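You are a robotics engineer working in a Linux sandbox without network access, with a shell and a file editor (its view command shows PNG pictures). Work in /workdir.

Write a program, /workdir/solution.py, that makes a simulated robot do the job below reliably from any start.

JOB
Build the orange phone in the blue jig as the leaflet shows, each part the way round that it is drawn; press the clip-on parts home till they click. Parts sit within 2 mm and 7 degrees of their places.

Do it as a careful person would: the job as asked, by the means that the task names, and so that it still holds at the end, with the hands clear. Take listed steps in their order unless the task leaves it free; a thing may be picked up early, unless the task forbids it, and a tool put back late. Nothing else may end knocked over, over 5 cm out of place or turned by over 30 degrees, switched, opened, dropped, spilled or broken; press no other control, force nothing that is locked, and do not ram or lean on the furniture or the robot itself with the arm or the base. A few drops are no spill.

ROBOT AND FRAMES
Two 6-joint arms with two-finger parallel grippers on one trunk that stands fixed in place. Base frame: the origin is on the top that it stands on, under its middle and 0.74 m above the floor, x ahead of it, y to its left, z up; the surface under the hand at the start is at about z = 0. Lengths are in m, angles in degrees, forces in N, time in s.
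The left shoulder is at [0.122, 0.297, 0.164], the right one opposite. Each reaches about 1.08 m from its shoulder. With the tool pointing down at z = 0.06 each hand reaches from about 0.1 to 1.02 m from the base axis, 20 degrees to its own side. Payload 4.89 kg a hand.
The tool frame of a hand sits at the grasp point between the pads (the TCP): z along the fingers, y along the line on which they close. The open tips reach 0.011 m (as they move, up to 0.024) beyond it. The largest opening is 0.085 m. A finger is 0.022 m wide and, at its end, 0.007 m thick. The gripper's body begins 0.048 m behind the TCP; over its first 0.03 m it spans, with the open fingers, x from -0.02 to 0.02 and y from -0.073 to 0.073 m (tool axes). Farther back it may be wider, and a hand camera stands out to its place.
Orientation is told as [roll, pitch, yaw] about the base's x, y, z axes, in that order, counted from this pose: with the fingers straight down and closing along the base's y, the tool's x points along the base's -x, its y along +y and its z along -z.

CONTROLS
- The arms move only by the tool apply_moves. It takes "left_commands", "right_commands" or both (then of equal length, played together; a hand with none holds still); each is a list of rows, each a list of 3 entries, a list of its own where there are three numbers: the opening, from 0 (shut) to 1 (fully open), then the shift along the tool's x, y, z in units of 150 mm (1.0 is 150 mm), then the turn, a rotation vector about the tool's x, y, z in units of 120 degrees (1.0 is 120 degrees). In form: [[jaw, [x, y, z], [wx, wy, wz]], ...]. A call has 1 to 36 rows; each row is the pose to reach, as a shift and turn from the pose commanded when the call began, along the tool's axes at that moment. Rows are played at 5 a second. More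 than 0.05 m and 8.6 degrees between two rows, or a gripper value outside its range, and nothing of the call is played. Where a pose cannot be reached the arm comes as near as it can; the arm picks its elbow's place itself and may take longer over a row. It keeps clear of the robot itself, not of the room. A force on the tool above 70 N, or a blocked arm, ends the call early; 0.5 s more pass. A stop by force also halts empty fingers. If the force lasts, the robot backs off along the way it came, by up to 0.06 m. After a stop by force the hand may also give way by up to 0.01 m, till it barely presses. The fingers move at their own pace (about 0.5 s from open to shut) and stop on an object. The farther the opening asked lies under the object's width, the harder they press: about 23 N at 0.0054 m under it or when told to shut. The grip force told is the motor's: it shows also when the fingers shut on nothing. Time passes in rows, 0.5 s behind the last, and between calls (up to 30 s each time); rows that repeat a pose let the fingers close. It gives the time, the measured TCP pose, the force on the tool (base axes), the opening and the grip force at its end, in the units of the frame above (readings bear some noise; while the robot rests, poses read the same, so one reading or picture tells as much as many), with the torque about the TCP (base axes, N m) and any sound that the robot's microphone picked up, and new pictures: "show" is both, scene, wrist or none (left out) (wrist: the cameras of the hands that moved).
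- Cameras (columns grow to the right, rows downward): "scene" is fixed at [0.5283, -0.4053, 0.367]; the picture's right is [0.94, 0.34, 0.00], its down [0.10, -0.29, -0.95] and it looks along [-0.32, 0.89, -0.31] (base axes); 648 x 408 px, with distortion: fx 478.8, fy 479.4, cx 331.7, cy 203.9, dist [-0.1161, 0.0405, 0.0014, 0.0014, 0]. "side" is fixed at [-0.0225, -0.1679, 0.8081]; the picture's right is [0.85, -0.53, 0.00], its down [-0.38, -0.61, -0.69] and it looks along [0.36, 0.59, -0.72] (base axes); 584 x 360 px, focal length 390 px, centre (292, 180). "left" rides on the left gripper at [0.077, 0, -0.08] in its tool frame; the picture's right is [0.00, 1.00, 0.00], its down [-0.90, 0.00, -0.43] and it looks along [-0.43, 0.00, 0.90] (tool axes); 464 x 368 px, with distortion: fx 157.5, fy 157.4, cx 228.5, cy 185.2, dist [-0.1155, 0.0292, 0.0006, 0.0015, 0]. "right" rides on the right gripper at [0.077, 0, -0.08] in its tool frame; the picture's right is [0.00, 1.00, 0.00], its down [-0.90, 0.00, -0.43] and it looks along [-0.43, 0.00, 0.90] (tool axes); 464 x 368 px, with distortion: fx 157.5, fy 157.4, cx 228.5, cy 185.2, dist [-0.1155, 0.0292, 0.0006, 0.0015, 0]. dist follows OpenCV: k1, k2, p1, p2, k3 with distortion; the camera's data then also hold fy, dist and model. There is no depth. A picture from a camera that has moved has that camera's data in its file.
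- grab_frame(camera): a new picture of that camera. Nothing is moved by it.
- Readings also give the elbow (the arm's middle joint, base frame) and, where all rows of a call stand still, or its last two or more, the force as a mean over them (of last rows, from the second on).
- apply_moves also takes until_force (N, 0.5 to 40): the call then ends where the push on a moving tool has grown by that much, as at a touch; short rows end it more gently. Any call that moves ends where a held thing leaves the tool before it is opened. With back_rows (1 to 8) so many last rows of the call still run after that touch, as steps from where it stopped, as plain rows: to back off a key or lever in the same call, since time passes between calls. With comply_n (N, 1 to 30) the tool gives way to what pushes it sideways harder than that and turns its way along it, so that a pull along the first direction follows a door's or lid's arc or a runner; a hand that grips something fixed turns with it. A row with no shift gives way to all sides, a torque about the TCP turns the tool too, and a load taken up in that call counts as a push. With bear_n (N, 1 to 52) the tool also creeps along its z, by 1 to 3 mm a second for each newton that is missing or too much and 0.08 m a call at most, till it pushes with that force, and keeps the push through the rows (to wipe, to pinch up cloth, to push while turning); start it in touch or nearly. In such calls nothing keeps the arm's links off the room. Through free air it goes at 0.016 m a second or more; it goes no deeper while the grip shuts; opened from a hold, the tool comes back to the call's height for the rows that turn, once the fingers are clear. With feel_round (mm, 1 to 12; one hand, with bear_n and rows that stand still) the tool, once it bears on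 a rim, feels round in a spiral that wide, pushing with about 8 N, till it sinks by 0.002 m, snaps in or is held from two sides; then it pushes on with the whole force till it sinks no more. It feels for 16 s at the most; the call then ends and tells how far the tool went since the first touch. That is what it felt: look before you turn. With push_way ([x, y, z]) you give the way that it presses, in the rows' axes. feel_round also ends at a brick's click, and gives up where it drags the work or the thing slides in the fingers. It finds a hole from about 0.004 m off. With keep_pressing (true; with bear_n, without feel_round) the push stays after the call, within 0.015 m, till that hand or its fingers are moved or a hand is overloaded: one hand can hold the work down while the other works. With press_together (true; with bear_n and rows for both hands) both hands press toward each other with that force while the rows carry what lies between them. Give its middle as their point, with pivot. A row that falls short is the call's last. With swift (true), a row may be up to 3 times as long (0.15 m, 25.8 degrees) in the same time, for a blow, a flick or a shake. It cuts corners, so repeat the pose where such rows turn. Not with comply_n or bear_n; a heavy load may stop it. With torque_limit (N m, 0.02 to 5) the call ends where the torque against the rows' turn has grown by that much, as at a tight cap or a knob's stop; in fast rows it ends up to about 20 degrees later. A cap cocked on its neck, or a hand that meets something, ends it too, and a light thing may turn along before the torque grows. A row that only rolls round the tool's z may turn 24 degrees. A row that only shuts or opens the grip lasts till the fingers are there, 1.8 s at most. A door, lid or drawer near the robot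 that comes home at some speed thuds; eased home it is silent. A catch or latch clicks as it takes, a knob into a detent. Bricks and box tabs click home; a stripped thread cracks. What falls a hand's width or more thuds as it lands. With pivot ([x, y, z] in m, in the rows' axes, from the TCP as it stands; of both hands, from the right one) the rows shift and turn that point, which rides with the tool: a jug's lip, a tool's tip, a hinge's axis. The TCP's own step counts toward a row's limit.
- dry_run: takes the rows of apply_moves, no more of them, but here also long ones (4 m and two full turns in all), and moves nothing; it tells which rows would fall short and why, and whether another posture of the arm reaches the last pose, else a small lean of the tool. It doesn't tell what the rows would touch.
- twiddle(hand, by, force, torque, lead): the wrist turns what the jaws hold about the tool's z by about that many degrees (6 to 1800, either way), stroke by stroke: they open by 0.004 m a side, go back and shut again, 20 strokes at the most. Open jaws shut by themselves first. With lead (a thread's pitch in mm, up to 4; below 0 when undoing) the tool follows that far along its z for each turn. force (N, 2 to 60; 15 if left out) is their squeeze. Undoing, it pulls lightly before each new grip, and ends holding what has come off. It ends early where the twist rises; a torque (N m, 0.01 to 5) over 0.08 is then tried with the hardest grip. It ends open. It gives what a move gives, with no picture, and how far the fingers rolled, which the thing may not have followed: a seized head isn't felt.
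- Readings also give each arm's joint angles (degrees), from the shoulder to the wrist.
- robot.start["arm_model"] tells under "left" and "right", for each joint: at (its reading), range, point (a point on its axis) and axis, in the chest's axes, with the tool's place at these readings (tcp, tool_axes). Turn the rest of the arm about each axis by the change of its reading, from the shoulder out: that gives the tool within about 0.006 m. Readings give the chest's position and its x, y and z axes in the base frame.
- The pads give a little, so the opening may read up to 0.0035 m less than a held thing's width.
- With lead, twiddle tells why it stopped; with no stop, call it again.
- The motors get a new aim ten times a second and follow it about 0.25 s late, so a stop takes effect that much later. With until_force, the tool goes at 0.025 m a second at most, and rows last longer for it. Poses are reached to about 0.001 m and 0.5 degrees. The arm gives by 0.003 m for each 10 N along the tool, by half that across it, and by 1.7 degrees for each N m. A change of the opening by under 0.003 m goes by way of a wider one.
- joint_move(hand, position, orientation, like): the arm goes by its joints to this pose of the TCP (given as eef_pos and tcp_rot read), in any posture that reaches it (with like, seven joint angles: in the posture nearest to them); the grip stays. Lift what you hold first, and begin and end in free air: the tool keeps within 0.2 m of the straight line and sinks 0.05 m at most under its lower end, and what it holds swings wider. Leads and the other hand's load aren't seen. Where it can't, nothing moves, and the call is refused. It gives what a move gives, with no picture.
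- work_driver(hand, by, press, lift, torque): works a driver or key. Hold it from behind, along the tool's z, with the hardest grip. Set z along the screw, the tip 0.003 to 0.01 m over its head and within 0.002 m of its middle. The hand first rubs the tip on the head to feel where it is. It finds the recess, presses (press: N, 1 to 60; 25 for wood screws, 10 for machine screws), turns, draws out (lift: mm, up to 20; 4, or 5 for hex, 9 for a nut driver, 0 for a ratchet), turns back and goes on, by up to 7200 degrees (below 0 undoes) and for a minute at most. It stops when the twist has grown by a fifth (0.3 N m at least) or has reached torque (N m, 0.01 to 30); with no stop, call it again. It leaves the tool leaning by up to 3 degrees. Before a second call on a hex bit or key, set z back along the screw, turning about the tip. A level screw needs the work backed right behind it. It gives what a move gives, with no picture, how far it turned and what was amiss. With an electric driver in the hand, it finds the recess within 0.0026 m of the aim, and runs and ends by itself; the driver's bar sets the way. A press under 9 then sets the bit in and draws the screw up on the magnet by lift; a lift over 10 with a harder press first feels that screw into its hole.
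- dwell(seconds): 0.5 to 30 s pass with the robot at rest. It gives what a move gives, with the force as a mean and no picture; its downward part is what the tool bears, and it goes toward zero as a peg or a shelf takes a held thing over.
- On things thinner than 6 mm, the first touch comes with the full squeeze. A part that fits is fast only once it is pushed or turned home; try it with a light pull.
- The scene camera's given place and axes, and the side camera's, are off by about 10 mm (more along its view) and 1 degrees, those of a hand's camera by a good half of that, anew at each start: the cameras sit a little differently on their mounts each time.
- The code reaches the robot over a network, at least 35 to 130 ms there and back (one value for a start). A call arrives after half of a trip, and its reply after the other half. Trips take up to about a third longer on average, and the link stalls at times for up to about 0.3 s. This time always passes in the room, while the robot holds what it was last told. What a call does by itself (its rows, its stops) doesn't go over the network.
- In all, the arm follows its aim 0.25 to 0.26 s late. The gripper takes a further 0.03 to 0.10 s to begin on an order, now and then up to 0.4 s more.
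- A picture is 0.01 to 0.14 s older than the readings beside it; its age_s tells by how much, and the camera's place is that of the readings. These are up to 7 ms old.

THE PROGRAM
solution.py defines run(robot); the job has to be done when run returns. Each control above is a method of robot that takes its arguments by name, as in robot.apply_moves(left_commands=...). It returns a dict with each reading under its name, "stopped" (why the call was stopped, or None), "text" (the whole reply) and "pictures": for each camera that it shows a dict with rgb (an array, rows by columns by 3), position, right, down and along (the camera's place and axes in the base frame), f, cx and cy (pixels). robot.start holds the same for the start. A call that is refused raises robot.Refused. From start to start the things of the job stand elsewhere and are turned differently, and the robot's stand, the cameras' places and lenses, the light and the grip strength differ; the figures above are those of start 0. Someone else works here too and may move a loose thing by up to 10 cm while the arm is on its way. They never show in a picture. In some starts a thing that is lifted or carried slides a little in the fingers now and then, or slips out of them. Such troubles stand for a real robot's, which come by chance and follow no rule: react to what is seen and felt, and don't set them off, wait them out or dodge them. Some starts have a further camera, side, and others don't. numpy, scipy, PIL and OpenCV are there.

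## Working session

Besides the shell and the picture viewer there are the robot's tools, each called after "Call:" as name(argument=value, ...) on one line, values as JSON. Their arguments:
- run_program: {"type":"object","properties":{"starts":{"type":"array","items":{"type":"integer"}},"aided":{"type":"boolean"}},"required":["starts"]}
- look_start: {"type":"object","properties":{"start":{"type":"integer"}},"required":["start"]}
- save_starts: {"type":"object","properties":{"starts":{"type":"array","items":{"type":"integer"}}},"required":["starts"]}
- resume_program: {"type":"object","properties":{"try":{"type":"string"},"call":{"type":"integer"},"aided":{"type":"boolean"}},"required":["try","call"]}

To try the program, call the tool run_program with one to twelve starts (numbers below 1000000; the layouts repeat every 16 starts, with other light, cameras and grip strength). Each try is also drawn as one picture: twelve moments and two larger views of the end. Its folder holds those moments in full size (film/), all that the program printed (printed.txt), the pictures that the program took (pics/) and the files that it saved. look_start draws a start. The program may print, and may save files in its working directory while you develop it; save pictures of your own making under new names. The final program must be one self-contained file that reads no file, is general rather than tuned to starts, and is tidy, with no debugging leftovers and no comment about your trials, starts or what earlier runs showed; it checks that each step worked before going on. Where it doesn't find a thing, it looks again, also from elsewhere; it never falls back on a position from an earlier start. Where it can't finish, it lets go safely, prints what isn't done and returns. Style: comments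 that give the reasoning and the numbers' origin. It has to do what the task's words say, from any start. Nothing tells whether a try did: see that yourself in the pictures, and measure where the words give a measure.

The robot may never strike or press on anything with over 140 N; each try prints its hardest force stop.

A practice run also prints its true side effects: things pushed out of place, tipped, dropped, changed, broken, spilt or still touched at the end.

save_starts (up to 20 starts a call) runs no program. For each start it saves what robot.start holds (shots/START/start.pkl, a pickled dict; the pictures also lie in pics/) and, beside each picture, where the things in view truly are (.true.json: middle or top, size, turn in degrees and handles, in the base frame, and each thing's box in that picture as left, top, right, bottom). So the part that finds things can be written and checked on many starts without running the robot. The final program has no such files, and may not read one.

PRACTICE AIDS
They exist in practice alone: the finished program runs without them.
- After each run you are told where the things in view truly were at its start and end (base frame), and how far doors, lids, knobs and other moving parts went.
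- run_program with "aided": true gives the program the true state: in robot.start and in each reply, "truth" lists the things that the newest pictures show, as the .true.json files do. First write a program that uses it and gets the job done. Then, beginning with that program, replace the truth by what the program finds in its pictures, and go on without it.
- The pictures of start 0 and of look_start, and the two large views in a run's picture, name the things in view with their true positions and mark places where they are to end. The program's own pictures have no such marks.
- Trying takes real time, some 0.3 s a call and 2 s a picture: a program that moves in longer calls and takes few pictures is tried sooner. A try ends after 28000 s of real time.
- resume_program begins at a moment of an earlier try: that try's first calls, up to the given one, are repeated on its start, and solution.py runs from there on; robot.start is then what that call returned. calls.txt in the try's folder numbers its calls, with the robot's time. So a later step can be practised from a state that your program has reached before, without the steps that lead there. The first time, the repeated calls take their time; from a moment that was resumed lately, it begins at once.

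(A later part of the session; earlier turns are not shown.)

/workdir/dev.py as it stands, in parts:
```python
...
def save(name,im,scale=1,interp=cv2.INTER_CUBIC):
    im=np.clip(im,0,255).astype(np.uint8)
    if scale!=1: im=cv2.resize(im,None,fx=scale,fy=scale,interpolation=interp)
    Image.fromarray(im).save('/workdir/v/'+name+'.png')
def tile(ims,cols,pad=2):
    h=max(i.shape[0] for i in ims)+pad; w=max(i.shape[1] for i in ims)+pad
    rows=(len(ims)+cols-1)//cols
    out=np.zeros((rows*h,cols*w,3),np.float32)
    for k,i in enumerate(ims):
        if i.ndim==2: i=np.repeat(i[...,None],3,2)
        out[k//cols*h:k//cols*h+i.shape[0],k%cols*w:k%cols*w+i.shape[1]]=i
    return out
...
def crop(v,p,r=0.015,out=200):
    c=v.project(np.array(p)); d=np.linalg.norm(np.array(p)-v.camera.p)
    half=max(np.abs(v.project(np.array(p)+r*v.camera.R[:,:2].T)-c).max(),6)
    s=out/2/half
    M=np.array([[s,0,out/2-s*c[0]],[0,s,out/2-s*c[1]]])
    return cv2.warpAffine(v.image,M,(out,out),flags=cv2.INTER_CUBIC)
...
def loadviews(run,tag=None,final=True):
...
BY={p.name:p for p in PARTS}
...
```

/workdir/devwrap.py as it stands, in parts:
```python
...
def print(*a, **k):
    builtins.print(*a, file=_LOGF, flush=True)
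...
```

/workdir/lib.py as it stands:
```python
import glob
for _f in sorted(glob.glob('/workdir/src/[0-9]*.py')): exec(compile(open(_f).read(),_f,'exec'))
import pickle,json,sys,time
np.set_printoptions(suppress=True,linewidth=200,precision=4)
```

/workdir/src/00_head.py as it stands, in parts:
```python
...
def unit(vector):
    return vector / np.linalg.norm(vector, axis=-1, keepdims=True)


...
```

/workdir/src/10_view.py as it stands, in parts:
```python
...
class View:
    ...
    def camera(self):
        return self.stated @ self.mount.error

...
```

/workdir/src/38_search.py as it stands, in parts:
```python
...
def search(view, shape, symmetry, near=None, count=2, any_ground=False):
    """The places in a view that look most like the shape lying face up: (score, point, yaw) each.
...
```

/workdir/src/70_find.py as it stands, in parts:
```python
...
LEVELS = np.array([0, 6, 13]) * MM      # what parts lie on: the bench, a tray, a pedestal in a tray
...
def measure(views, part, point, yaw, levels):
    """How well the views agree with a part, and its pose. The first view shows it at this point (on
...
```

```bash
cd /workdir; cat src/80_work.py; cat e_main.py devwrap.py; cat dev.py
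```

```text
# ----------------------------------------------------------------------------------------------
# Building the phone
# ----------------------------------------------------------------------------------------------
PLAY = 0.003            # between each open pad and the part
SQUEEZE = 0.005         # the opening asked for lies this far under the part's width: 13 to 22 N


def turned(pose, part):
    """The poses that look the same as this one, each with the cost of preferring it."""
    return [(pose @ Frame(R=turn_z(turn)), 0.5 * bool(turn)) for turn in range(0, 360, part.symmetry or 30)]


def cluttered(view, tool, width, on_bench):
    """The share of the ground under the open fingers that bears something, or is a tray's raised edge."""
    share = 0.0
    for side in BOTH:
        under = tool([0, side * (width / 2 + PLAY + 0.004), fingertip(width)])
        image, valid = view.plan(Frame(under, turn_z(tool.yaw)), (13, 5), 2 * MM)
        strange = strangeness((image @ COLOUR_AXES).transpose(2, 0, 1)) > 35 ** 2
        share += np.mean(valid & (strange | on_bench & (tint(image)[..., 0] > -0.17))) / 2
    return share


class Builder:
    def __init__(self, rig, finder):
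        self.rig, self.finder, self.built = rig, finder, []
        self.relief, self.last_seen, self.failed, self.doubted = None, None, [], None

    def plans(self, part, pose, hands, view=None):
        """Ways to bring the part from this pose to its place, best first: (cost, hand, pose, grip)."""
        found, above = [], pose.p[2] - np.mean([hand.bench for hand in hands])
        raised = above > 0.0095 and pose.tilt < 1 and part.overhangs
        options = grips(part, self.relief, PEDESTAL - 2 * MM if raised else -0.6 * MM)
        for hand in hands:
            seat = hand.phone @ part.place
            # Of the turns that look alike, the one nearest to the seat's keeps the part as it was laid out.
            start = min((alike for alike, _ in turned(pose, part)), key=lambda alike: abs(wrap(alike.yaw - seat.yaw)))
            alikes = turned(start, part)
            for grip in options:
                opening = grip.width + 2 * PLAY
                tools = [alike @ grip.tool for alike, _ in alikes] + [seat @ grip.tool]
                gaps = np.minimum(hand.room_for(tools, opening), hand.room_for([t.shifted(0.04 * UP) for t in tools], opening))
                for (alike, cost), tool, gap in zip(alikes, tools, np.minimum(gaps, gaps[-1])):
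                    if gap > MARGIN / 2 and tool.tilt < 36:
                        cost += grip.cost + 40 * max(0, 0.02 - gap) + 0.3 * np.linalg.norm(tool.p - hand.tool.p)
                        cost += 8 * cluttered(view, tool, grip.width, above < 3 * MM) if view else 0
                        cost += sum(3 * abs(tool.R[:, 1] @ bad.R[:, 1]) ** 4 + 2 * (tool.R[:, 0] @ bad.R[:, 0] > 0.98)
                                    for bad in self.failed if np.linalg.norm(bad.p - tool.p) < 0.03)
                        found.append((cost + abs(wrap(tool.yaw - hand.tool.yaw)) / 900, hand, alike, grip))
        return sorted(found, key=lambda plan: plan[0])

    def choose(self, part):
        """Finds the part and the best way to take it. The hand that takes it has to measure it itself."""
        for point, yaw in self.finder.whereabouts(part, self.last_seen):
            rough = Frame([*point[:2], LEVELS[-1]], turn_z(yaw))
            hands = [hand for _, hand, _, _ in self.plans(part, rough, list(self.rig.hands.values()))]
            hands += sorted(self.rig.hands.values(), key=lambda hand: -SIDE[hand.side] * point[1])
            seen = None
            for hand in dict.fromkeys(hands):
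                try:
                    seen = self.finder.inspect(hand, part, point)
                except Trouble as trouble:
                    print(f"  {trouble}")
                    continue
                if not seen:
                    break
                pose, view = seen
                point = on_level(pose)
                self.last_seen = (point, pose.yaw)
                plans = self.plans(part, pose, [hand], view)
                if plans:
                    return plans[0][1:]
            if seen:
                raise Trouble("no hand can take it from there to its place")
        return None

    def pick(self, hand, part, pose, grip):
        """Takes the part and lifts it; returns its pose in the tool's axes."""
        tool, out = pose @ grip.tool, pose.R[:, 2]
        self.failed.append(tool)
        hand.jaw = grip.width + 2 * PLAY
        hand.travel(tool.shifted(0.018 * out), [tool])
        now, compared = fit([hand.look()], part.shape, pose, "xy", SOFTS[1:])
        print(f"  hover {(pose.inverse() @ now).p / MM} expl {agreement(compared):.2f}")
        # From here steel can look just like the tray, so a place that was measured twice is believed.
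        twice = self.doubted and np.linalg.norm(self.doubted.p - pose.p) < 0.002
        if not twice and (agreement(compared) < 0.1 or np.linalg.norm(now.p - pose.p) > 0.003):
            self.failed.pop()
            self.doubted = pose
            raise Trouble("it does not show where it was seen")
        # An arm's height reading may be 1.5 mm off in places, which is more than a grip can spare. So the
        # open fingers, whose tips stand a little higher, first feel for the floor beside a level part.
        foot = fingertip(grip.width) - fingertip(hand.opening) - grip.under
        above = pose.p[2] - hand.bench
        floors = [foot, foot + PEDESTAL - part.shape.sag] if 0.0095 < above < 0.016 else [foot]
        feel = pose.tilt < 0.1 and above < 0.016
        heights = (0.010, 0.003, -floors[-1], -floors[-1] - 0.0025) if feel else (0.010, 0.003, 0, 0)
        hand.rows([tool.shifted(height * out) for height in heights], until_force=8)
        reached = (hand.tool.p - tool.p) @ out
        miss = min((reached + floor for floor in floors), key=abs)
        print(f"  floor {miss / MM:.2f} reached {reached / MM:.1f} {hand.force}")
        if feel and abs(miss) < 0.002 and (hand.force[2] > 1.5 or miss < 0):
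            pose, tool = pose.shifted(miss * UP), tool.shifted(miss * UP)
        elif reached > 0.001:
            raise Trouble("the fingers met something beside it")
        hand.rows([tool])
        hand.settle(tool, (0.8, 0.6, 0.25))
        # Closing centres the part between the pads and turns it square to them.
        held, wanted = hand.tool.inverse() @ pose, grip.tool.inverse()
        held = Frame([held.p[0], wanted.p[1], held.p[2]], wanted.R)
        hand.set_jaw(grip.width - SQUEEZE)
        print(f"  grip c{grip.closing} l{grip.lean} d {grip.depth / MM:.1f} short {grip.short / MM:.1f} {hand.side}: w {(hand.opening - grip.width) / MM:.1f} f {hand.reading('gripper_force')} {hand.force}")
        self.confirm(hand, grip)
        hand.speed = GENTLE
        stopped = hand.rise(0.025, out)
        if stopped:
            raise Trouble(f"it did not come up: {stopped}")
        self.confirm(hand, grip)
        self.failed.pop()
        return held

    def confirm(self, hand, grip):
        """A held part keeps the pads within about 1 mm of its width."""
        if not -1.5 * MM < hand.opening - grip.width < 1.8 * MM:
            raise Trouble(f"the fingers stand {hand.opening / MM:.1f} mm apart instead of {grip.width / MM:.1f}")

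    def in_hand(self, hand, part, grip, held):
        view = hand.look()
        free = "yx"[grip.closing // 90 % 2] if part.shape.reach < 0.02 else "xyzXYZ"
        pose, (compared,) = fit([view], part.shape, view.tool @ held, free, (0.6 * MM, 0.0))
        change = (view.tool @ held).inverse() @ pose
        print(f"  in hand {change.p / MM} {turn_of(change.R).round(1)} expl {compared.explained:.2f} w {(hand.opening - grip.width) / MM:.1f} f {hand.reading('gripper_force')}")
        return view.tool.inverse() @ pose

    def place(self, hand, part, grip, held):
        seat = hand.phone @ part.place
        tool, hover = seat @ held.inverse(), max(part.shape.height + MM, grip.short + 3 * MM)
        hand.travel(tool.shifted((hover + 0.012) * UP), [tool])
        self.confirm(hand, grip)
        self.in_hand(hand, part, grip, held)
        hand.lower(tool.shifted(hover * UP))
        hand.settle(tool.shifted(hover * UP), (0.3, 0.3, 0.8))
        self.confirm(hand, grip)
        self.last_seen = (on_level(seat), seat.yaw)
        hand.bear(2, int(1500 * hover) + 5)
        if hand.force[2] < 0.8:
            hand.bear(2, 5)
        print(f"  down {(seat.inverse() @ hand.tool @ held).p / MM} {hand.force} {hand.sounds}")
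        hand.set_jaw(grip.width + 0.003)
        hand.speed = BRISK
        hand.rise(hover + 0.012)

    def check(self, hand, part):
        """Looks whether the part lies in its place; returns where the phone shows."""
        seat = hand.phone @ part.place
        view = self.rig.look_at(seat([0, 0, part.shape.level]), CLOSE + 0.3 * part.shape.reach, hands=[hand])
        if not view:
            return hand.phone
        phone, whole = fit([view], assembly(self.built + [part]), hand.phone, "xyZ", SOFTS[1:])
        moved = hand.phone.inverse() @ phone
        seat = phone @ part.place
        pose, (compared,) = fit([view], part.shape, seat, "xyZ" if part.symmetry else "xy", SOFTS[1:])
        change = seat.inverse() @ pose
        print(f"  placed {change.p[:2] / MM} {change.yaw:.1f} expl {compared.explained:.2f}; phone {moved.p[:2] / MM} {moved.yaw:.2f} expl {agreement(whole):.2f} {hand.sounds}")
        # Dark parts hardly show against the phone; for them the touch that follows has to tell.
        if compared.explained > 0.5 and (np.linalg.norm(change.p) > 1.5 * MM or abs(change.yaw) > 6) and not hand.clicked:
            raise Trouble(f"it lies {np.linalg.norm(change.p) / MM:.1f} mm and {abs(change.yaw):.0f} degrees off its place")
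        return phone if np.linalg.norm(moved.p) < 2 * MM else hand.phone

    def press(self, hand, part):
        """Feels the part's height with the shut fingertips, and presses it till it is home."""
        for spot in part.presses:
            options = [(cost + abs(wrap((hand.phone @ tool).yaw - hand.tool.yaw)) / 300, hand.phone @ tool)
                       for cost, tool in press_tools(part, spot, self.relief)]
            options = [option for option, gap in zip(options, hand.room_for([tool for _, tool in options], 0.0)) if gap > MARGIN / 2]
            _, tool = min(options, key=lambda option: option[0])
            hand.jaw = 0.0
            hand.travel(tool.shifted(0.018 * UP), [tool])
            hand.lower(tool.shifted(0.005 * UP))
            hand.settle(tool.shifted(0.005 * UP), (0.8, 0.8, 1.2))
            hand.bear(2, 13)
            line = ""
            for force in (5, 10, 18, 30):
                hand.bear(force, 4)
                proud = (hand.tool.p - tool.p)[2]
                line += f" {hand.force[2]:.0f}N:{proud / MM:.2f}{hand.sounds or ''}"
                home = hand.clicked and force >= 10 if part.clips else proud < MM
                if home or not -2 * MM < proud < 3.5 * MM:
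                    break
            print("  press" + line)
            hand.rise(0.02)
            if not -1.4 * MM < proud < (1.5 if hand.clicked else 0.5 if part.clips else 1) * MM:
                raise Trouble(f"its top feels {proud / MM:+.1f} mm off its height")

    def back_off(self):
        """After a trouble: what is still held is let down where it is, and the hands come up."""
        for hand in self.rig.hands.values():
            hand.speed = BRISK
            if hand.tool.p[2] < TRAVEL_HEIGHT - 0.01:
                if hand.jaw < hand.opening - MM and hand.opening > 0.005:
                    hand.set_jaw(hand.opening + 0.004)
                hand.rise(0.03)

    def build(self, part):
        """Brings one part home, trying again from wherever it then is. Returns whether it worked."""
        self.relief, self.last_seen, self.failed, self.doubted = Relief(self.built), None, [], None
        for _ in range(4):
            try:
                plan = self.choose(part)
                if not plan:
                    print(f"  the {part.name} is not to be found")
                    return False
                hand, pose, grip = plan
                hand.sounds = []
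                held = self.pick(hand, part, pose, grip)
                try:
                    self.in_hand(hand, part, grip, held)
                    self.place(hand, part, grip, held)
                except Trouble:
                    self.last_seen = (on_level(hand.tool), 0.0)
                    raise
                phone = self.check(hand, part)
                self.press(hand, part)
                # The frame has 0.5 mm of play in the jig, and one view measures it to about 0.3 mm.
                change = offset(phone, hand.phone) * (0.4 if self.built else 1)
                for each in self.rig.hands.values():
                    each.phone = nudged(each.phone, change)
                self.built.append(part)
                self.finder.wanted.remove(part)
                return True
            except Trouble as trouble:
                print(f"  {part.name}: {trouble}")
                self.back_off()
        return False

RESUME = None
def run(robot):
    if RESUME: b = restore(robot, *RESUME)
    else:
        rig = Rig(Counting(robot)); finder = Finder(rig); TAG[0] = 'survey'; finder.start(); b = Builder(rig, finder); checkpoint('jig', b)
    bad = []
    for part in [p for p in PARTS if p not in b.built]:
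        TAG[0] = part.name
        try: ok = b.build(part)
        except Exception:
            import traceback; print(traceback.format_exc()); ok = False; b.back_off()
        if not ok: bad.append(part.name)
        checkpoint(part.name, b)
        if len(bad) > 2 or PARTS[0] not in b.built: break
    say('NOT DONE', bad)

import pickle, time
np.set_printoptions(suppress=True, linewidth=200, precision=3)
LOG = []
_take_in = Hand.take_in
def _logged(self, picture):
    import sys
    f = sys._getframe(1); names = []
    while f and len(names) < 5: names.append(f.f_code.co_name); f = f.f_back
    pic = dict(picture); pic['rgb'] = cv2.imencode('.png', np.asarray(picture['rgb'], np.uint8))[1]
    entry = dict(tag=TAG[0], by=names, side=self.side, opening=self.opening, pic=pic, mount=(self.mount.error.p, self.mount.error.R), time=self.rig.reply['time_s'])
    with open('views.pkl', 'ab') as fh: pickle.dump(entry, fh)
    return _take_in(self, picture)
Hand.take_in = _logged
TAG = ['start']

CALLS = [0]; SHOW_ODD = True
class Counting:
    def __init__(self, robot): self._r = robot; self.start = robot.start; self.Refused = robot.Refused
    def __getattr__(self, name):
        def call(**kw):
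            CALLS[0] += 1
            r = getattr(self._r, name)(**kw)
            with open('replies.pkl', 'ab') as fh: pickle.dump((CALLS[0], TAG[0], kw, {k: v for k, v in r.items() if k not in ('pictures', 'text')}), fh)
            odd = [l for l in r['text'].splitlines() if not l.startswith(('time_s', 'left_', 'right_', 'chest')) and 'joints allow' not in l and 'as much as was asked' not in l]
            if odd and SHOW_ODD: print('   >>', CALLS[0], ' / '.join(odd)[:300])
            return r
        return call
def checkpoint(name, builder):
    rig = builder.rig
    st = dict(calls=CALLS[0], built=[p.name for p in builder.built], room=rig.room.solids, jig=(builder.finder.jig.p, builder.finder.jig.R),
              leads={p.name: l for p, l in builder.finder.leads.items()}, walls=(builder.finder.side_wall, builder.finder.back_wall, builder.finder.leaflet.p, builder.finder.leaflet.R),
              hands={s: dict(mount=(h.mount.error.p, h.mount.error.R), bench=h.bench, phone=(h.phone.p, h.phone.R), bias=h.bias, jaw=h.jaw, aim=(h.aim.p, h.aim.R)) for s, h in rig.hands.items()})
    try: allst = pickle.load(open('ck.pkl', 'rb'))
    except FileNotFoundError: allst = {}
    allst[name] = st; pickle.dump(allst, open('ck.pkl', 'wb')); print(f'== {name}: call {CALLS[0]} t {rig.reply["time_s"]:.0f} cpu {time.process_time():.0f}')
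def restore(robot, run, name):
    st = pickle.load(open(f'/workdir/runs/{run}/ck.pkl', 'rb'))[name]; CALLS[0] = st['calls']
    rig = Rig(Counting(robot)); finder = Finder.__new__(Finder); finder.rig = rig; finder.jig = Frame(*st['jig']); rig.room.solids = st['room']
    finder.side_wall, finder.back_wall = st['walls'][:2]; finder.leaflet = Frame(*st['walls'][2:]); finder.overview = []; finder.known = {}
    for s, d in st['hands'].items():
        h = rig.hands[s]; h.mount.error = Frame(*d['mount']); h.mount.known = True; h.bench = d['bench']; h.phone = Frame(*d['phone']); h.bias = d['bias']; h.jaw = d['jaw']; h.aim = Frame(*d['aim'])
    b = Builder(rig, finder); b.built = [p for p in PARTS if p.name in st['built']]
    finder.wanted = [p for p in PARTS if p not in b.built]; finder.leads = {p: st['leads'][p.name] for p in finder.wanted}
    return b

import builtins
_LOGF = open('log.txt', 'a')
def print(*a, **k):
    builtins.print(*a, file=_LOGF, flush=True)
def say(*a):
    builtins.print(*a); print(*a)
def true_thing(rig, name):
    tr = rig.reply.get('truth') or []; tr = tr.get('things', tr) if isinstance(tr, dict) else tr
    t = [t for t in tr if t['name'].endswith(name.replace('camera cover', 'bezel'))]
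    return t[0] if t else None
def rel(hand, name):
    t = true_thing(hand.rig, name)
    return f"rel {(hand.tool.inverse()(t['centre']) * 1e3).round(1)} yaw {wrap(t['yaw'] - hand.tool.yaw):.0f} tilt {t.get('tilt')}" if t else 'no truth'
_in_hand, _check = Builder.in_hand, Builder.check
def _in_hand2(self, hand, part, grip, held):
    r = _in_hand(self, hand, part, grip, held); t = true_thing(self.rig, part.name)
    if t: print('      T in hand', ((hand.tool @ held).inverse()(t['centre']) * 1e3).round(1), f"yaw {wrap(t['yaw'] - (hand.tool @ held).yaw, part.symmetry or 1):.0f} tilt {t.get('tilt')}")
    return r
def _check2(self, hand, part):
    try: return _check(self, hand, part)
    finally: _placed(self, part)
def _placed(self, part):
    t = true_thing(self.rig, part.name); f = true_thing(self.rig, 'phone frame')
    if t and f:
        F = Frame(f['centre'], turn_z(f['yaw']))
        print('      T placed', ((F.inverse()(t['centre']) - part.place.p) * 1e3).round(1), f"yaw {wrap(t['yaw'] - f['yaw']):.0f} tilt {t.get('tilt')}")
Builder.in_hand, Builder.check = _in_hand2, _check2
from lib import *
from PIL import Image
def save(name,im,scale=1,interp=cv2.INTER_CUBIC):
    im=np.clip(im,0,255).astype(np.uint8)
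    if scale!=1: im=cv2.resize(im,None,fx=scale,fy=scale,interpolation=interp)
    Image.fromarray(im).save('/workdir/v/'+name+'.png')
def tile(ims,cols,pad=2):
    h=max(i.shape[0] for i in ims)+pad; w=max(i.shape[1] for i in ims)+pad
    rows=(len(ims)+cols-1)//cols
    out=np.zeros((rows*h,cols*w,3),np.float32)
    for k,i in enumerate(ims):
        if i.ndim==2: i=np.repeat(i[...,None],3,2)
        out[k//cols*h:k//cols*h+i.shape[0],k%cols*w:k%cols*w+i.shape[1]]=i
    return out
def label(im,text,at=(2,12),col=(255,255,0),s=0.4):
    im=np.ascontiguousarray(np.clip(im,0,255).astype(np.uint8)); cv2.putText(im,text,at,0,s,col,1,cv2.LINE_AA); return im
def startof(s): return pickle.load(open(f'/workdir/shots/{s}/start.pkl','rb'))
def views_of(path,mounts=None,tags=None):
    mounts=mounts or {s:Mount() for s in SIDE}
    out=[]
    for tag,side,r in pickle.load(open(path,'rb')):
        if tags is None or tag in tags:
            v=View(r['pictures'][side],mounts[side],side,r[side+'_gripper_width']); v.tag=tag; v.reply=r; out.append(v)
    return out
def mount9():
    m=Mount(); m.error=Frame(np.array([3.42,-8.44,2.32])*MM,turn_by([-0.17,-0.04,-0.36])); m.known=True
    return {'right':m,'left':Mount()}
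def ortho(V,F,size,st,n=6,steep=0.0,power=2):
    g=[]
    for v in V:
        d=unit(v.camera.p-F.p)@F.R[:,2]
        g.append(v.grain(F.p) if d>steep else 1)
    idx=np.argsort(g)[:n]
    acc=np.zeros((*size,3));W=np.zeros(size)
    for i in idx:
        if g[i]>=1: continue
        im,ok=V[i].plan(F,size,st); w=ok/(g[i]*1e3)**power
        acc+=im*w[...,None];W+=w
    return acc/(W[...,None]+1e-9)
def crop(v,p,r=0.015,out=200):
    c=v.project(np.array(p)); d=np.linalg.norm(np.array(p)-v.camera.p)
    half=max(np.abs(v.project(np.array(p)+r*v.camera.R[:,:2].T)-c).max(),6)
    s=out/2/half
    M=np.array([[s,0,out/2-s*c[0]],[0,s,out/2-s*c[1]]])
    return cv2.warpAffine(v.image,M,(out,out),flags=cv2.INTER_CUBIC)
P9={'jack':(0.273,-0.345,.018),'earpiece':(0.335,-0.345,.018),'finger':(0.397,-0.344,.017),'selfie':(0.459,-0.344,.018),
       'copper':(0.459,-0.282,.017),'motor':(0.397,-0.282,.018),'camcover':(0.335,-0.283,.018),'speaker':(0.273,-0.283,.018),
       'maincam':(0.272,-0.221,.018),'square':(0.334,-0.221,.017),'pedestal':(0.397,-0.221,.013),'wide':(0.458,-0.22,.018),
       'card':(0.147,-0.117,.004),'port':(0.282,0.143,.016)}
def gridded(im,st,every=5,gain=1):
    """im rows along x, cols along y -> shown with x to the right, y up"""
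    im=np.clip(im.transpose(1,0,2)[::-1]*gain,0,255).astype(np.uint8).copy(); H,W=im.shape[:2]
    px=lambda x:(W-1)/2+x*MM/st; py=lambda y:(H-1)/2-y*MM/st
    for x in range(-120,121,every):
        for y in range(-120,121,every):
            c=(int(round(px(x))),int(round(py(y))))
            if 0<=c[0]<W and 0<=c[1]<H: cv2.circle(im,c,1,(0,255,255) if x%10==0 and y%10==0 else (255,255,255),-1 )
        if x%10==0: im=label(im,str(x),(int(px(x))-8,H-3),s=0.35); im=label(im,str(x),(1,int(py(x))+4),s=0.35)
    return im
def sweep(V,F,size,st,zs,n=8):
    g=[v.grain(F.p) if unit(v.camera.p-F.p)[2]>0.6 else 1 for v in V]; idx=[i for i in np.argsort(g)[:n] if g[i]<1.0e-3]
    out=[]
    for z in zs:
        ims=[];oks=[]
        for i in idx:
            im,ok=V[i].plan(Frame([*F.p[:2],z],F.R),size,st); im=np.log(im+10); im=cv2.GaussianBlur(im,(0,0),0.3e-3/st)-cv2.GaussianBlur(im,(0,0),1e-3/st); ims.append(im*ok[...,None])
        out.append((np.sum(ims,0)**2).sum()/(np.array(ims)**2).sum()/len(idx))
    return zs[np.argmax(out)],max(out),len(idx)
def loadviews(run,tag=None,final=True):
    out=[]; fh=open(f'/workdir/runs/{run}/views.pkl','rb'); E=[]
    while True:
        try: E.append(pickle.load(fh))
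        except EOFError: break
    mounts={}
    for e in E:
        m=mounts.setdefault(e['side'],Mount()); m.error=Frame(*e['mount']); m.known=True
    try:
        for side,h in list(ck(run).values())[-1]['hands'].items(): mounts.setdefault(side,Mount()).error=Frame(*h['mount'])
    except FileNotFoundError: pass
    for e in E:
        if tag is None or e['tag']==tag or e['tag'] in (tag if isinstance(tag,(list,tuple)) else ()):
            pic=dict(e['pic']); pic['rgb']=cv2.imdecode(pic['rgb'],1)
            v=View(pic,mounts[e['side']],e['side'],e['opening']); v.tag=e['tag']; v.by=e['by']; v.time=e['time']; out.append(v)
    return out
def ck(run): return pickle.load(open(f'/workdir/runs/{run}/ck.pkl','rb'))
def rundir(n): return glob.glob(f'/workdir/runs/{n:03d}_*')[0].split('/')[-1]
BY={p.name:p for p in PARTS}
def replies(run):
    fh=open(f'/workdir/runs/{run}/replies.pkl','rb'); E=[]
    while True:
        try: E.append(pickle.load(fh))
        except EOFError: return E
def trace(run,lo,hi,name=None):
    for n,tag,kw,r in replies(run):
        if lo<=n<=hi:
            side='left' if 'left_commands' in kw else 'right'; rows=kw.get(side+'_commands',[])
            T=Frame(r[side+'_eef_pos'],Rotation.from_euler('xyz',r[side+'_tcp_rot'],degrees=True).as_matrix()@DOWN)
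            tr=r.get('truth') or []; tr=tr.get('things',tr) if isinstance(tr,dict) else tr
            t=[t for t in tr if t['name'].endswith(name or tag)]
            rel=f"rel {(T.inverse()(t[0]['centre'])*1e3).round(1)} yaw {wrap(t[0]['yaw']-T.yaw):.0f} tilt {t[0].get('tilt')}" if t else ''
            print(n,side[0],len(rows),{k:v for k,v in kw.items() if 'commands' not in k and k!='push_way'},f"t{r['time_s']:.1f}",(T.p*1e3).round(1),f"w{r[side+'_gripper_width']*1e3:.1f} f{r[side+'_gripper_force']}",np.array(r[side+'_force']),rel,(r['stopped'] or '')[:16])
```

```bash
cd /workdir; cat v/troubles.py; python3 v/troubles.py 027_start30 027_start29; cat runs/027_start29/log.txt | head -30; ls runs/027_start30 runs/027_start30/film; grep -h "T in hand" runs/027_*/log.txt | awk '{gsub(/[\[\]]/," "); print}' | awk '{ if ($4*$4>1.5*1.5 || $5*$5>1.5*1.5) print }' | head -30
```

```text
import sys,re
for run in sys.argv[1:]:
    print('#####',run); tag=''
    for l in open(f'/workdir/runs/{run}/log.txt'):
        l=l.rstrip()
        if l.startswith('=='): tag=l; continue
        if re.match(r'  (hit|seen|hover|floor|grip c|in hand|down|placed|press|jig ends|left touch|right touch|left mount|right mount|that is)|      T |   >> \d+ heard: snap$',l): continue
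        if 'the push on' in l or 'touch' in l: continue
        print(l[:210])
##### 027_start30
  vibration motor: the right hand met something 5 mm too early
  vibration motor: the fingers stand 5.7 mm apart instead of 10.6
  vibration motor: the fingers stand 7.1 mm apart instead of 10.6
  vibration motor: the right hand met something 5 mm too early
  loudspeaker: the right hand met something 11 mm too early
  loudspeaker: the fingers met something beside it
  loudspeaker: the fingers met something beside it
  loudspeaker: the fingers stand 13.6 mm apart instead of 16.6
  port board: the left hand met something 8 mm too early
  port board: the fingers met something beside it
  port board: the fingers met something beside it
  port board: the fingers met something beside it
NOT DONE ['vibration motor', 'loudspeaker', 'port board']
##### 027_start29
  jig ends [-0.44  0.09]
  jig ends [-0.34  0.09]
  jig ends [ 0.12 -0.36]
  jig ends [-0.32  0.11]
runs/027_start30:
calls.txt
ck.pkl
film
film.png
log.txt
pics
printed.txt
replies.pkl
solution.py
views.pkl

runs/027_start30/film:
00_0s.png
01_25s.png
02_59s.png
03_89s.png
04_132s.png
05_200s.png
06_277s.png
07_346s.png
08_479s.png
09_593s.png
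10_772s.png
11_834s.png
      T in hand  -1.6 -0.2  5.   yaw 0 tilt 1
      T in hand  -1.6 -0.2  3.6  yaw -0 tilt 1
      T in hand  -1.8  0.3  4.2  yaw 1 tilt 1
      T in hand  -2.   0.1  5.3  yaw -0 tilt 0
      T in hand  -2.   0.8  4.8  yaw 0 tilt 1
      T in hand  -1.   1.9  3.7  yaw -1 tilt 0
      T in hand  -0.1  1.6  4.6  yaw 0 tilt 1
      T in hand  0.6 1.9 3.2  yaw 0 tilt 0
      T in hand  0.1 1.6 1.9  yaw -0 tilt 0
      T in hand  0.8 1.7 2.6  yaw 0 tilt 0
      T in hand  -0.2  3.3  3.5  yaw 2 tilt 1
      T in hand  -0.1  2.8  3.9  yaw 2 tilt 1
      T in hand  0.2 1.7 3.8  yaw 1 tilt 0
      T in hand  0.1 1.6 4.3  yaw 0 tilt 0
      T in hand  0.6 2.2 2.8  yaw 0 tilt 6
```

```bash
cd /workdir; sed -n 1,140p runs/027_start30/log.txt | cut -c1-220
```

```text
  jig ends [ 1.09 -0.56]
  left touch -0.69 [-0.79  0.04  3.21]
  left mount [-7.43 -0.79 12.24] [-0.18  0.06 -0.49] [329.59 336.24  -0.69] -90.19 [0.56 0.76 0.52 0.65 0.56 0.66]
  right touch -0.11 [-0.22 -0.49  2.85]
  right mount [-2.26 -0.95 -2.35] [-0.1   0.45 -0.13] [329.97 334.55  -0.11] -90.0 [0.61 0.68 0.52 0.69 0.64 0.72]
== jig: call 80 t 148 cpu 34
  seen [128.3 716.   11.8] -85.9 tilt 0.0 agreed 0.82
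  hover [-0.325  0.036  0.   ] expl 0.84
  floor 0.56 reached -3.8 [ 0.  -0.2  1.4]
  grip c270 l0 d 6.0 short 0.0 left: w 0.1 f 11.5 [0.13 0.12 0.54]
  in hand [-0.463  0.064 -0.063] [-0.6  0.1 -0.1] expl 0.83 w 0.1 f 11.2
      T in hand [1.4 0.8 5.2] yaw 0 tilt 1
  in hand [-0.382  0.142  0.09 ] [-0.5 -0.  -0.1] expl 0.63 w 0.1 f 11.1
      T in hand [1.5 0.8 5. ] yaw 0 tilt 0
  down [ 0.207  0.262 -0.357] [-0.65  0.05  2.  ] []
  placed [-0. -0.] -0.0 expl 0.61; phone [-0.061  0.   ] -0.02 expl 0.61 []
      T placed [0. 0. 0.] yaw 0 tilt 0
  press 4N:0.26
== phone frame: call 130 t 251 cpu 43
  seen [193.6 -12.2  11.8] 112.7 tilt 0.0 agreed 0.75
  hover [-0.414  0.21   0.   ] expl 0.64
  floor 0.44 reached -8.0 [-0.4  0.7  0.6]
  grip c90 l0 d 3.6 short 0.6 right: w 0.8 f 19.1 [-0.26  0.1   0.  ]
  in hand [0.024 0.    0.   ] [ 0.  0. -0.] expl 0.63 w 0.8 f 19.5
      T in hand [-1.  -0.5  4.1] yaw 0 tilt 0
  in hand [-0.034  0.     0.   ] [ 0. -0.  0.] expl 0.66 w 0.8 f 19.7
      T in hand [-0.5 -0.   4.3] yaw -0 tilt 0
  down [0.391 0.306 0.403] [-0.01 -0.07  1.16] []
  placed [-0.079 -0.011] 0.3 expl 0.64; phone [0.067 0.288] 0.03 expl 0.53 []
      T placed [-0.5 -0.  -1.3] yaw 0 tilt 0
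  press 4N:-0.32
== headphone jack: call 164 t 303 cpu 47
  seen [250.4  12.5  12.1] 112.2 tilt 0.0 agreed 0.83
  hover [ 0.219 -0.007  0.   ] expl 0.72
  floor 0.32 reached -8.1 [0.8 0.3 0.9]
  grip c0 l0 d 3.6 short 0.6 right: w 0.8 f 19.7 [-0.1  -0.15  0.12]
  in hand [ 0.    -0.307  0.   ] [ 0. -0.  0.] expl 0.44 w 0.8 f 20.1
      T in hand [-0.4  0.1  3.2] yaw 0 tilt 0
  in hand [0.    1.173 0.   ] [-0.  0. -0.] expl 0.09 w 0.8 f 19.5
      T in hand [-0.1  0.5  3.2] yaw 0 tilt 1
  down [-0.199  0.005  0.438] [ 0.01 -0.06  1.11] []
  placed [-0.235 -0.131] -0.0 expl 0.90; phone [-0.207 -0.084] 0.07 expl 0.64 []
      T placed [-0.5  0.  -1.3] yaw 0 tilt 0
  press 4N:-0.09
== earpiece: call 212 t 373 cpu 51
  seen [364.4  61.3  12.2] 21.8 tilt 0.0 agreed 0.70
  hover [-0.138  0.066  0.   ] expl 0.52
  floor 0.47 reached -7.8 [0.1 1.2 0.6]
  grip c0 l0 d 3.6 short 0.9 right: w 0.2 f 14.5 [ 0.21  0.01 -0.12]
  in hand [ 0.    -0.432  0.   ] [-0. -0.  0.] expl 0.65 w 0.2 f 14.4
      T in hand [-0.6  0.7  3.4] yaw -0 tilt 0
  in hand [-0.     1.073  0.   ] [-0. -0.  0.] expl 0.15 w 0.2 f 14.4
      T in hand [-0.3  0.1  4. ] yaw 0 tilt 0
  down [-0.021  0.282  0.989] [-0.13 -0.14  1.21] []
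  placed [0.155 0.253] 0.1 expl 0.22; phone [-0.276  0.17 ] 0.01 expl 0.62 []
      T placed [-0.5  1.  -1.3] yaw 0 tilt 0
  press 5N:0.02
== selfie camera: call 261 t 434 cpu 56
  seen [282.9  93.9   7.6] 0.0 tilt 0.0 agreed 0.66
  hover [-0.273 -1.223  0.   ] expl 0.38
  floor -2.10 reached -2.9 [ 0.3 -0.9 -0.4]
  grip c0 l0 d 3.4 short 0.9 right: w 0.2 f 14.0 [0.34 0.01 0.33]
  in hand [0.    2.785 0.   ] [-0. -0.  0.] expl 0.04 w 0.2 f 13.7
      T in hand [-0.4  0.3  8.1] yaw -0 tilt 0
  in hand [ 0.     0.344 -0.   ] [-0. -0. -0.] expl -0.33 w 0.2 f 11.2
      T in hand [-1.1 -0.7  7.9] yaw -0 tilt 0
  vibration motor: the right hand met something 5 mm too early
  seen [311.8 279.2  30.9] 0.0 tilt 0.0 agreed 0.78
  hover [-0.187  0.127  0.   ] expl 0.59
  floor 0.67 reached 0.1 [0.  0.9 0.7]
  grip c0 l0 d 3.6 short 1.1 right: w -4.9 f 0.1 [-0.44  0.44  2.24]
  vibration motor: the fingers stand 5.7 mm apart instead of 10.6
  seen [312.1 276.   29.3] 0.0 tilt 0.0 agreed 0.79
  hover [-0.071  0.483  0.   ] expl 0.57
  floor 1.13 reached 0.5 [-1.   1.8  2.6]
  grip c180 l0 d 3.6 short 1.1 right: w -3.5 f 3.1 [0.07 0.11 5.98]
  vibration motor: the fingers stand 7.1 mm apart instead of 10.6
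  seen [312.5 275.1  29.4] 0.0 tilt 0.0 agreed 0.72
  hover [-0.202 -0.262  0.   ] expl 0.62
  floor 1.48 reached 0.9 [-1.3 -0.3  1.3]
  grip c0 l0 d 3.6 short 1.1 right: w 0.6 f 14.9 [-0.42 -0.27  1.3 ]
  in hand [0.    1.313 0.   ] [-0. -0.  0.] expl 0.48 w 0.6 f 14.9
      T in hand [0.6 2.2 2.8] yaw 0 tilt 6
  in hand [-0.    1.12  0.  ] [-0. -0.  0.] expl 0.37 w 0.6 f 14.7
      T in hand [0.1 1.4 2.7] yaw 0 tilt 6
  vibration motor: the right hand met something 5 mm too early
== vibration motor: call 345 t 557 cpu 72
  seen None None
  seen [139.8 122.3  -0.4] 70.7 tilt 0.0 agreed 0.93
  hover [-0.151  0.134  0.   ] expl 0.81
  floor 0.33 reached -1.4 [-1.   0.1  1. ]
  grip c0 l0 d 3.6 short 0.6 right: w 0.7 f 13.3 [ 0.11 -0.19  0.4 ]
  in hand [-0.    -0.219  0.   ] [-0.  0. -0.] expl 0.75 w 0.7 f 13.2
      T in hand [-0.1 -0.   3.7] yaw 1 tilt 1
  in hand [0.    0.149 0.   ] [-0.  0. -0.] expl 0.52 w 0.7 f 13.4
      T in hand [-0.6  0.7  3.8] yaw 0 tilt 1
  loudspeaker: the right hand met something 11 mm too early
  seen [361.8 284.   29. ] 81.4 tilt 0.0 agreed 0.86
  hover [-0.506  0.214  0.   ] expl 0.69
  floor 2.71 reached 1.0 [-0.8 -0.3  1.6]
  loudspeaker: the fingers met something beside it
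  seen [361.9 284.1  29.1] 81.3 tilt 0.0 agreed 0.86
  hover [-0.053 -0.02   0.   ] expl 0.57
  floor 6.36 reached 4.7 [ 0.4 -0.6  1. ]
  loudspeaker: the fingers met something beside it
  seen [362.2 284.1  29.5] 82.5 tilt 0.0 agreed 0.88
  hover [ 0.057 -0.566  0.   ] expl 0.71
  floor 2.08 reached 0.4 [0.  0.6 0.7]
  grip c180 l0 d 3.6 short 0.6 right: w -3.0 f 5.8 [-0.04  0.81  5.22]
  loudspeaker: the fingers stand 13.6 mm apart instead of 16.6
== loudspeaker: call 415 t 670 cpu 95
  seen [137.  589.2  11.7] -84.8 tilt 0.0 agreed 0.79
  hover [0.487 0.207 0.   ] expl 0.64
  floor 0.81 reached -5.1 [0.5 0.4 0.4]
  grip c90 l-22 d 3.6 short 1.0 left: w -0.1 f 13.0 [-0.02  0.09  0.28]
  in hand [ 0.634 -0.177  0.943] [-1.9 -0.1 -0.7] expl 0.54 w -0.1 f 12.6
      T in hand [0.9 0.6 3.6] yaw -0 tilt 2
  in hand [ 0.449 -0.184  0.986] [-1.7 -0.4 -0.4] expl 0.57 w -0.1 f 12.2
      T in hand [1.5 0.5 3.3] yaw -0 tilt 2
  down [ 0.128 -0.138  0.86 ] [-0.08 -0.01  0.83] []
  placed [ 0.054 -0.103] -0.1 expl 0.73; phone [0.208 0.084] 0.04 expl 0.50 []
      T placed [-0.5  0.  -2. ] yaw 0 tilt 0
  press 5N:0.32
== main board: call 447 t 746 cpu 108
  seen [234.9 551.   11.8] -90.2 tilt 0.0 agreed 0.81
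  hover [0.264 0.229 0.   ] expl 0.70
  floor 0.23 reached -4.6 [0.2 0.1 0. ]
  grip c180 l12 d 3.6 short 0.8 left: w 0.3 f 13.3 [ 0.15 -0.47  0.31]
  in hand [ 0.     0.206 -0.   ] [-0.  0.  0.] expl 0.69 w 0.3 f 13.2
      T in hand [1.1 0.  3.3] yaw 1 tilt 0
  in hand [0.   0.21 0.  ] [ 0. -0. -0.] expl 0.64 w 0.3 f 13.1
      T in hand [1.2 0.7 3.7] yaw 0 tilt 0
  port board: the left hand met something 8 mm too early
  seen [327.5 281.3  29.7] -91.1 tilt 0.0 agreed 0.65
  hover [ 0.136 -0.397  0.   ] expl 0.66
  floor 1.55 reached 3.7 [-0.8  0.2  2.4]
  port board: the fingers met something beside it
  seen [327.7 281.5  29.5] -91.0 tilt 0.0 agreed 0.62
  hover [ 0.309 -0.158  0.   ] expl 0.60
  floor 1.61 reached 3.8 [0.2 0.  2.2]
```

View /workdir/runs/027_start30/film.png

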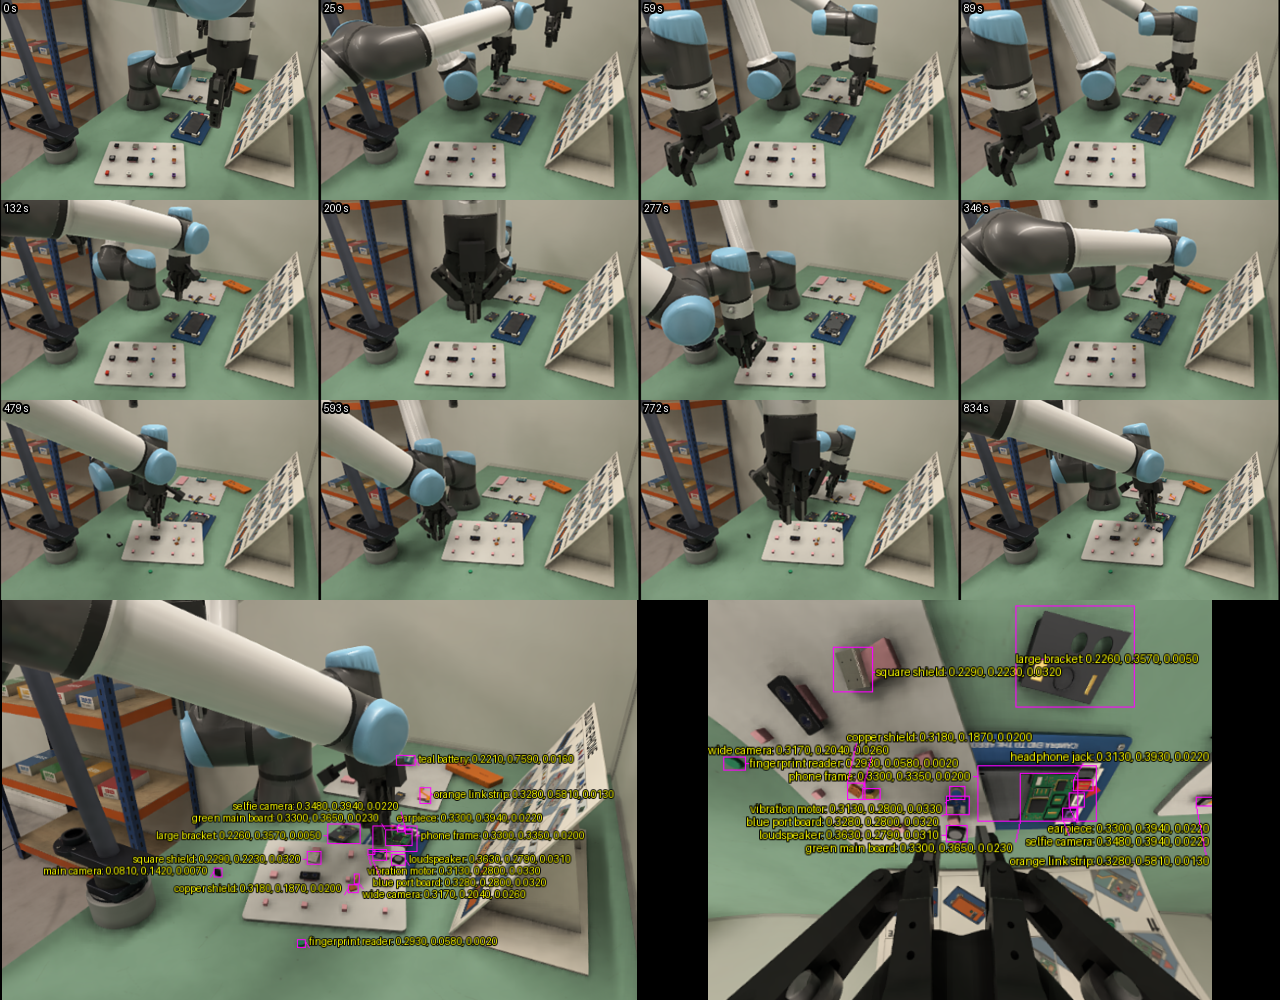

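```bash
cd /workdir; cat runs/027_start30/printed.txt | tail -30; cat > /tmp/a.py <<'E'
import sys; sys.path.insert(0,'/workdir')
from dev import *
V=loadviews('027_start30','vibration motor')
print([(v.by[:3],round(v.time)) for v in V])
save('a',tile([v.image for v in V[:6]],3))
E
python3 /tmp/a.py
```

```text
NOT DONE ['vibration motor', 'loudspeaker', 'port board']
[(['look', 'look_at', 'inspect'], 442), (['look', 'look_at', 'inspect'], 444), (['look', 'pick', 'build'], 451), (['look', 'in_hand', '_in_hand2'], 460), (['look', 'in_hand', '_in_hand2'], 466), (['look', 'look_at', 'inspect'], 473), (['look', 'look_at', 'inspect'], 475), (['look', 'pick', 'build'], 481), (['look', 'look_at', 'inspect'], 496), (['look', 'look_at', 'inspect'], 498), (['look', 'pick', 'build'], 514), (['look', 'look_at', 'inspect'], 527), (['look', 'look_at', 'inspect'], 529), (['look', 'pick', 'build'], 535), (['look', 'in_hand', '_in_hand2'], 542), (['look', 'in_hand', '_in_hand2'], 553)]
```

```bash
cd /workdir; cat > /tmp/a.py <<'E'
import sys; sys.path.insert(0,'/workdir')
from dev import *
V=loadviews('027_start30','vibration motor')
part=BY['vibration motor']
p=np.array([0.2829,0.0939,0.014])
save('a',tile([crop(v,p,0.02,300) for v in V[:4]],4))
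for pair in (V[:2],V[1::-1]):
    print('eye',pair[0].camera.p, 'ray',unit(pair[0].camera.p-p))
    for score,found,yaw in search(pair[0],part.shape,0,p,1):
        print(score,found)
        for lv in LEVELS:
            a,pose=measure(pair,part,found,yaw,[lv]); print(lv,round(a,2),pose.p*1e3)
E
python3 /tmp/a.py; cat lib.py
```

```text
eye [0.2817 0.0956 0.1493] ray [-0.0091  0.0123  0.9999]
0.8737115 [0.2833 0.0935 0.012 ]
0.0 0.66 [282.9521  93.8812   7.3691]
0.006 0.66 [282.9452  93.8793   7.5887]
0.013000000000000001 0.66 [282.874   93.9429  11.9336]
eye [0.2804 0.0275 0.1499] ray [-0.0167 -0.4391  0.8983]
0.8966917 [0.2833 0.0959 0.012 ]
0.0 0.25 [282.9204  97.0176   6.1032]
0.006 0.66 [282.87    93.9427  11.8482]
0.013000000000000001 0.66 [282.8743  93.9429  11.9253]
import glob
for _f in sorted(glob.glob('/workdir/src/[0-9]*.py')): exec(compile(open(_f).read(),_f,'exec'))
import pickle,json,sys,time
np.set_printoptions(suppress=True,linewidth=200,precision=4)
```

View /workdir/v/a.png

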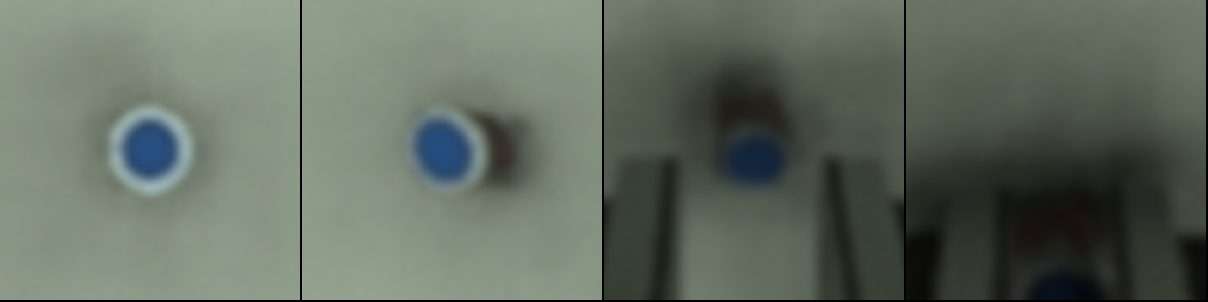

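```bash
cd /workdir; grep -n "" runs/027_start16/log.txt | sed -n '/== main camera/,/== link strip/p' | cut -c1-200 | head -75
```

```text
138:== main camera: call 509 t 863 cpu 80
139:  seen [231.1 239.3  10.2] 51.9 tilt 0.0 agreed 0.73
140:  hover [ 0.505 -0.168  0.   ] expl 0.47
141:   >> 520 left hand out of reach, approached as far as the arm can: row 4 (row 4: the arm would meet the robot's body; short by 0.005 m and 0.0 degrees)
142:  floor 2.45 reached -5.4 [-0.9  0.4  0.4]
143:  grip c90 l0 d 3.3 short 1.2 left: w 0.4 f 10.9 [-0.15  0.04 -0.03]
144:  in hand [1.043 0.    0.   ] [-0. -0. -0.] expl -0.02 w 0.4 f 10.8
145:      T in hand [ 0.  -0.7  5.1] yaw 0 tilt 1
146:  in hand [1.195 0.    0.   ] [-0.  0.  0.] expl 0.57 w 0.4 f 11.6
147:      T in hand [-0.7 -0.3  5.3] yaw 0 tilt 1
148:  down [0.45  0.531 1.57 ] [-0.41 -0.25  2.02] []
149:  placed [-0.034  0.258] -0.1 expl 0.87; phone [-0.161  0.182] -0.07 expl 0.68 []
150:      T placed [-0.5  0.5 -0.2] yaw 0 tilt 0
151:   >> 555 heard: snap
152:  press 4N:0.32['snap'] 9N:0.12['snap']
153:== square shield: call 558 t 931 cpu 83
154:  seen [613.8 176.6  -0.3] 17.1 tilt 0.0 agreed 0.91
155:  hover [ 0.19  -0.555  0.   ] expl 0.65
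156:  floor -0.13 reached -0.9 [-0.9 -0.2  4.1]
157:  grip c180 l-22 d 3.2 short 1.4 right: w 0.3 f 11.7 [-0.41  0.17  0.68]
158:  in hand [ 0.    -0.685  0.   ] [ 0.  0. -0.] expl 0.27 w 0.3 f 11.5
159:      T in hand [ 0.3 -0.4  1.6] yaw -0 tilt 0
160:  in hand [ 0.    -0.432  0.   ] [-0. -0. -0.] expl -0.07 w 0.3 f 12.4
161:      T in hand [0.6 0.4 1.6] yaw -1 tilt 0
162:   >> 601 heard: snap
163:  down [ 0.267 -0.045  1.083] [ 0.12 -0.21  1.43] ['snap']
164:   >> 602 heard: pop
165:  placed [0.375 0.689] 0.2 expl 0.02; phone [0.285 0.078] 0.11 expl 0.49 ['snap', 'pop']
166:      T placed [33.  63.5 37.8] yaw -31 tilt 27
167:  press 4N:-6.68['snap', 'pop']
168:  card reader: its top feels -6.7 mm off its height
169:  seen None None
170:  seen None None
171:  seen [386.4 434.3  13. ] 107.0 tilt 0.0 agreed 0.62
172:  hover [ 0.346 -0.039  0.   ] expl 0.56
173:  floor -1.72 reached -1.9 [0.5 0.8 2. ]
174:  grip c270 l0 d 3.6 short 3.7 left: w -7.9 f 0.7 [-0.24 -0.37  1.74]
175:  card reader: the fingers stand 0.0 mm apart instead of 7.9
176:  seen [386.7 434.6   8. ] 102.8 tilt 0.0 agreed 0.53
177:  hover [-0.282  0.587  0.   ] expl 0.70
178:  floor 2.54 reached 1.7 [ 0.5 -0.7  1.5]
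179:  card reader: the fingers met something beside it
180:  seen [385.9 434.4   8.5] 103.9 tilt 0.0 agreed 0.66
181:  hover [ 0.135 -0.229  0.   ] expl 0.46
182:  floor 3.00 reached 2.4 [0.7 0.5 0.9]
183:  card reader: the fingers met something beside it
184:== card reader: call 666 t 1103 cpu 105
185:  seen [296.6 117.4  11.4] 50.5 tilt 0.0 agreed 0.50
186:  hover [ 0.403 -0.06   0.   ] expl 0.42
187:  floor -0.06 reached -0.8 [0.4 0.7 0. ]
188:  grip c180 l0 d 3.3 short 1.2 left: w 0.2 f 12.1 [-0.26  0.13 -0.15]
189:  in hand [0.    0.845 0.   ] [-0. -0. -0.] expl 0.78 w 0.2 f 12.2
190:      T in hand [ 0.1 -1.   4.2] yaw -0 tilt 0
191:  in hand [0.    0.691 0.   ] [-0. -0. -0.] expl 0.44 w 0.2 f 12.3
192:      T in hand [-0.4 -0.3  4.4] yaw 0 tilt 0
193:  down [0.266 0.426 0.051] [-0.07  0.15  0.83] []
194:  placed [0.315 0.872] 1.2 expl 0.50; phone [0.31  0.156] 0.06 expl 0.53 []
195:      T placed [ 0.   1.  -4.2] yaw 0 tilt 0
196:  press 4N:-2.65
197:  copper shield: its top feels -2.7 mm off its height
198:  seen [315.7 470.8  17.7] 90.1 tilt 0.0 agreed 0.65
199:  hover [-0.046  0.532  0.   ] expl 0.63
200:  floor 5.46 reached 4.7 [ 0.3 -0.5  3.2]
201:  copper shield: the fingers met something beside it
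202:  seen [314.  492.   18.7] -0.3 tilt 0.0 agreed 0.25
203:  seen [330.3 520.9   3.2] 141.3 tilt 0.0 agreed 0.37
204:  hover [-0.177  0.485  0.   ] expl 0.26
205:  floor 13.63 reached 12.9 [0.5 0.9 3.2]
206:  copper shield: the fingers met something beside it
207:  seen [331.5 520.5   4.8] 38.8 tilt 0.0 agreed 0.36
208:  hover [-0.065  0.593  0.   ] expl 0.16
209:  floor 7.12 reached 6.4 [-0.5 -0.6  1.6]
210:  copper shield: the fingers met something beside it
211:== copper shield: call 756 t 1229 cpu 123
212:  seen [323.4 869.9  11.8] -93.8 tilt 0.0 agreed 0.81
```

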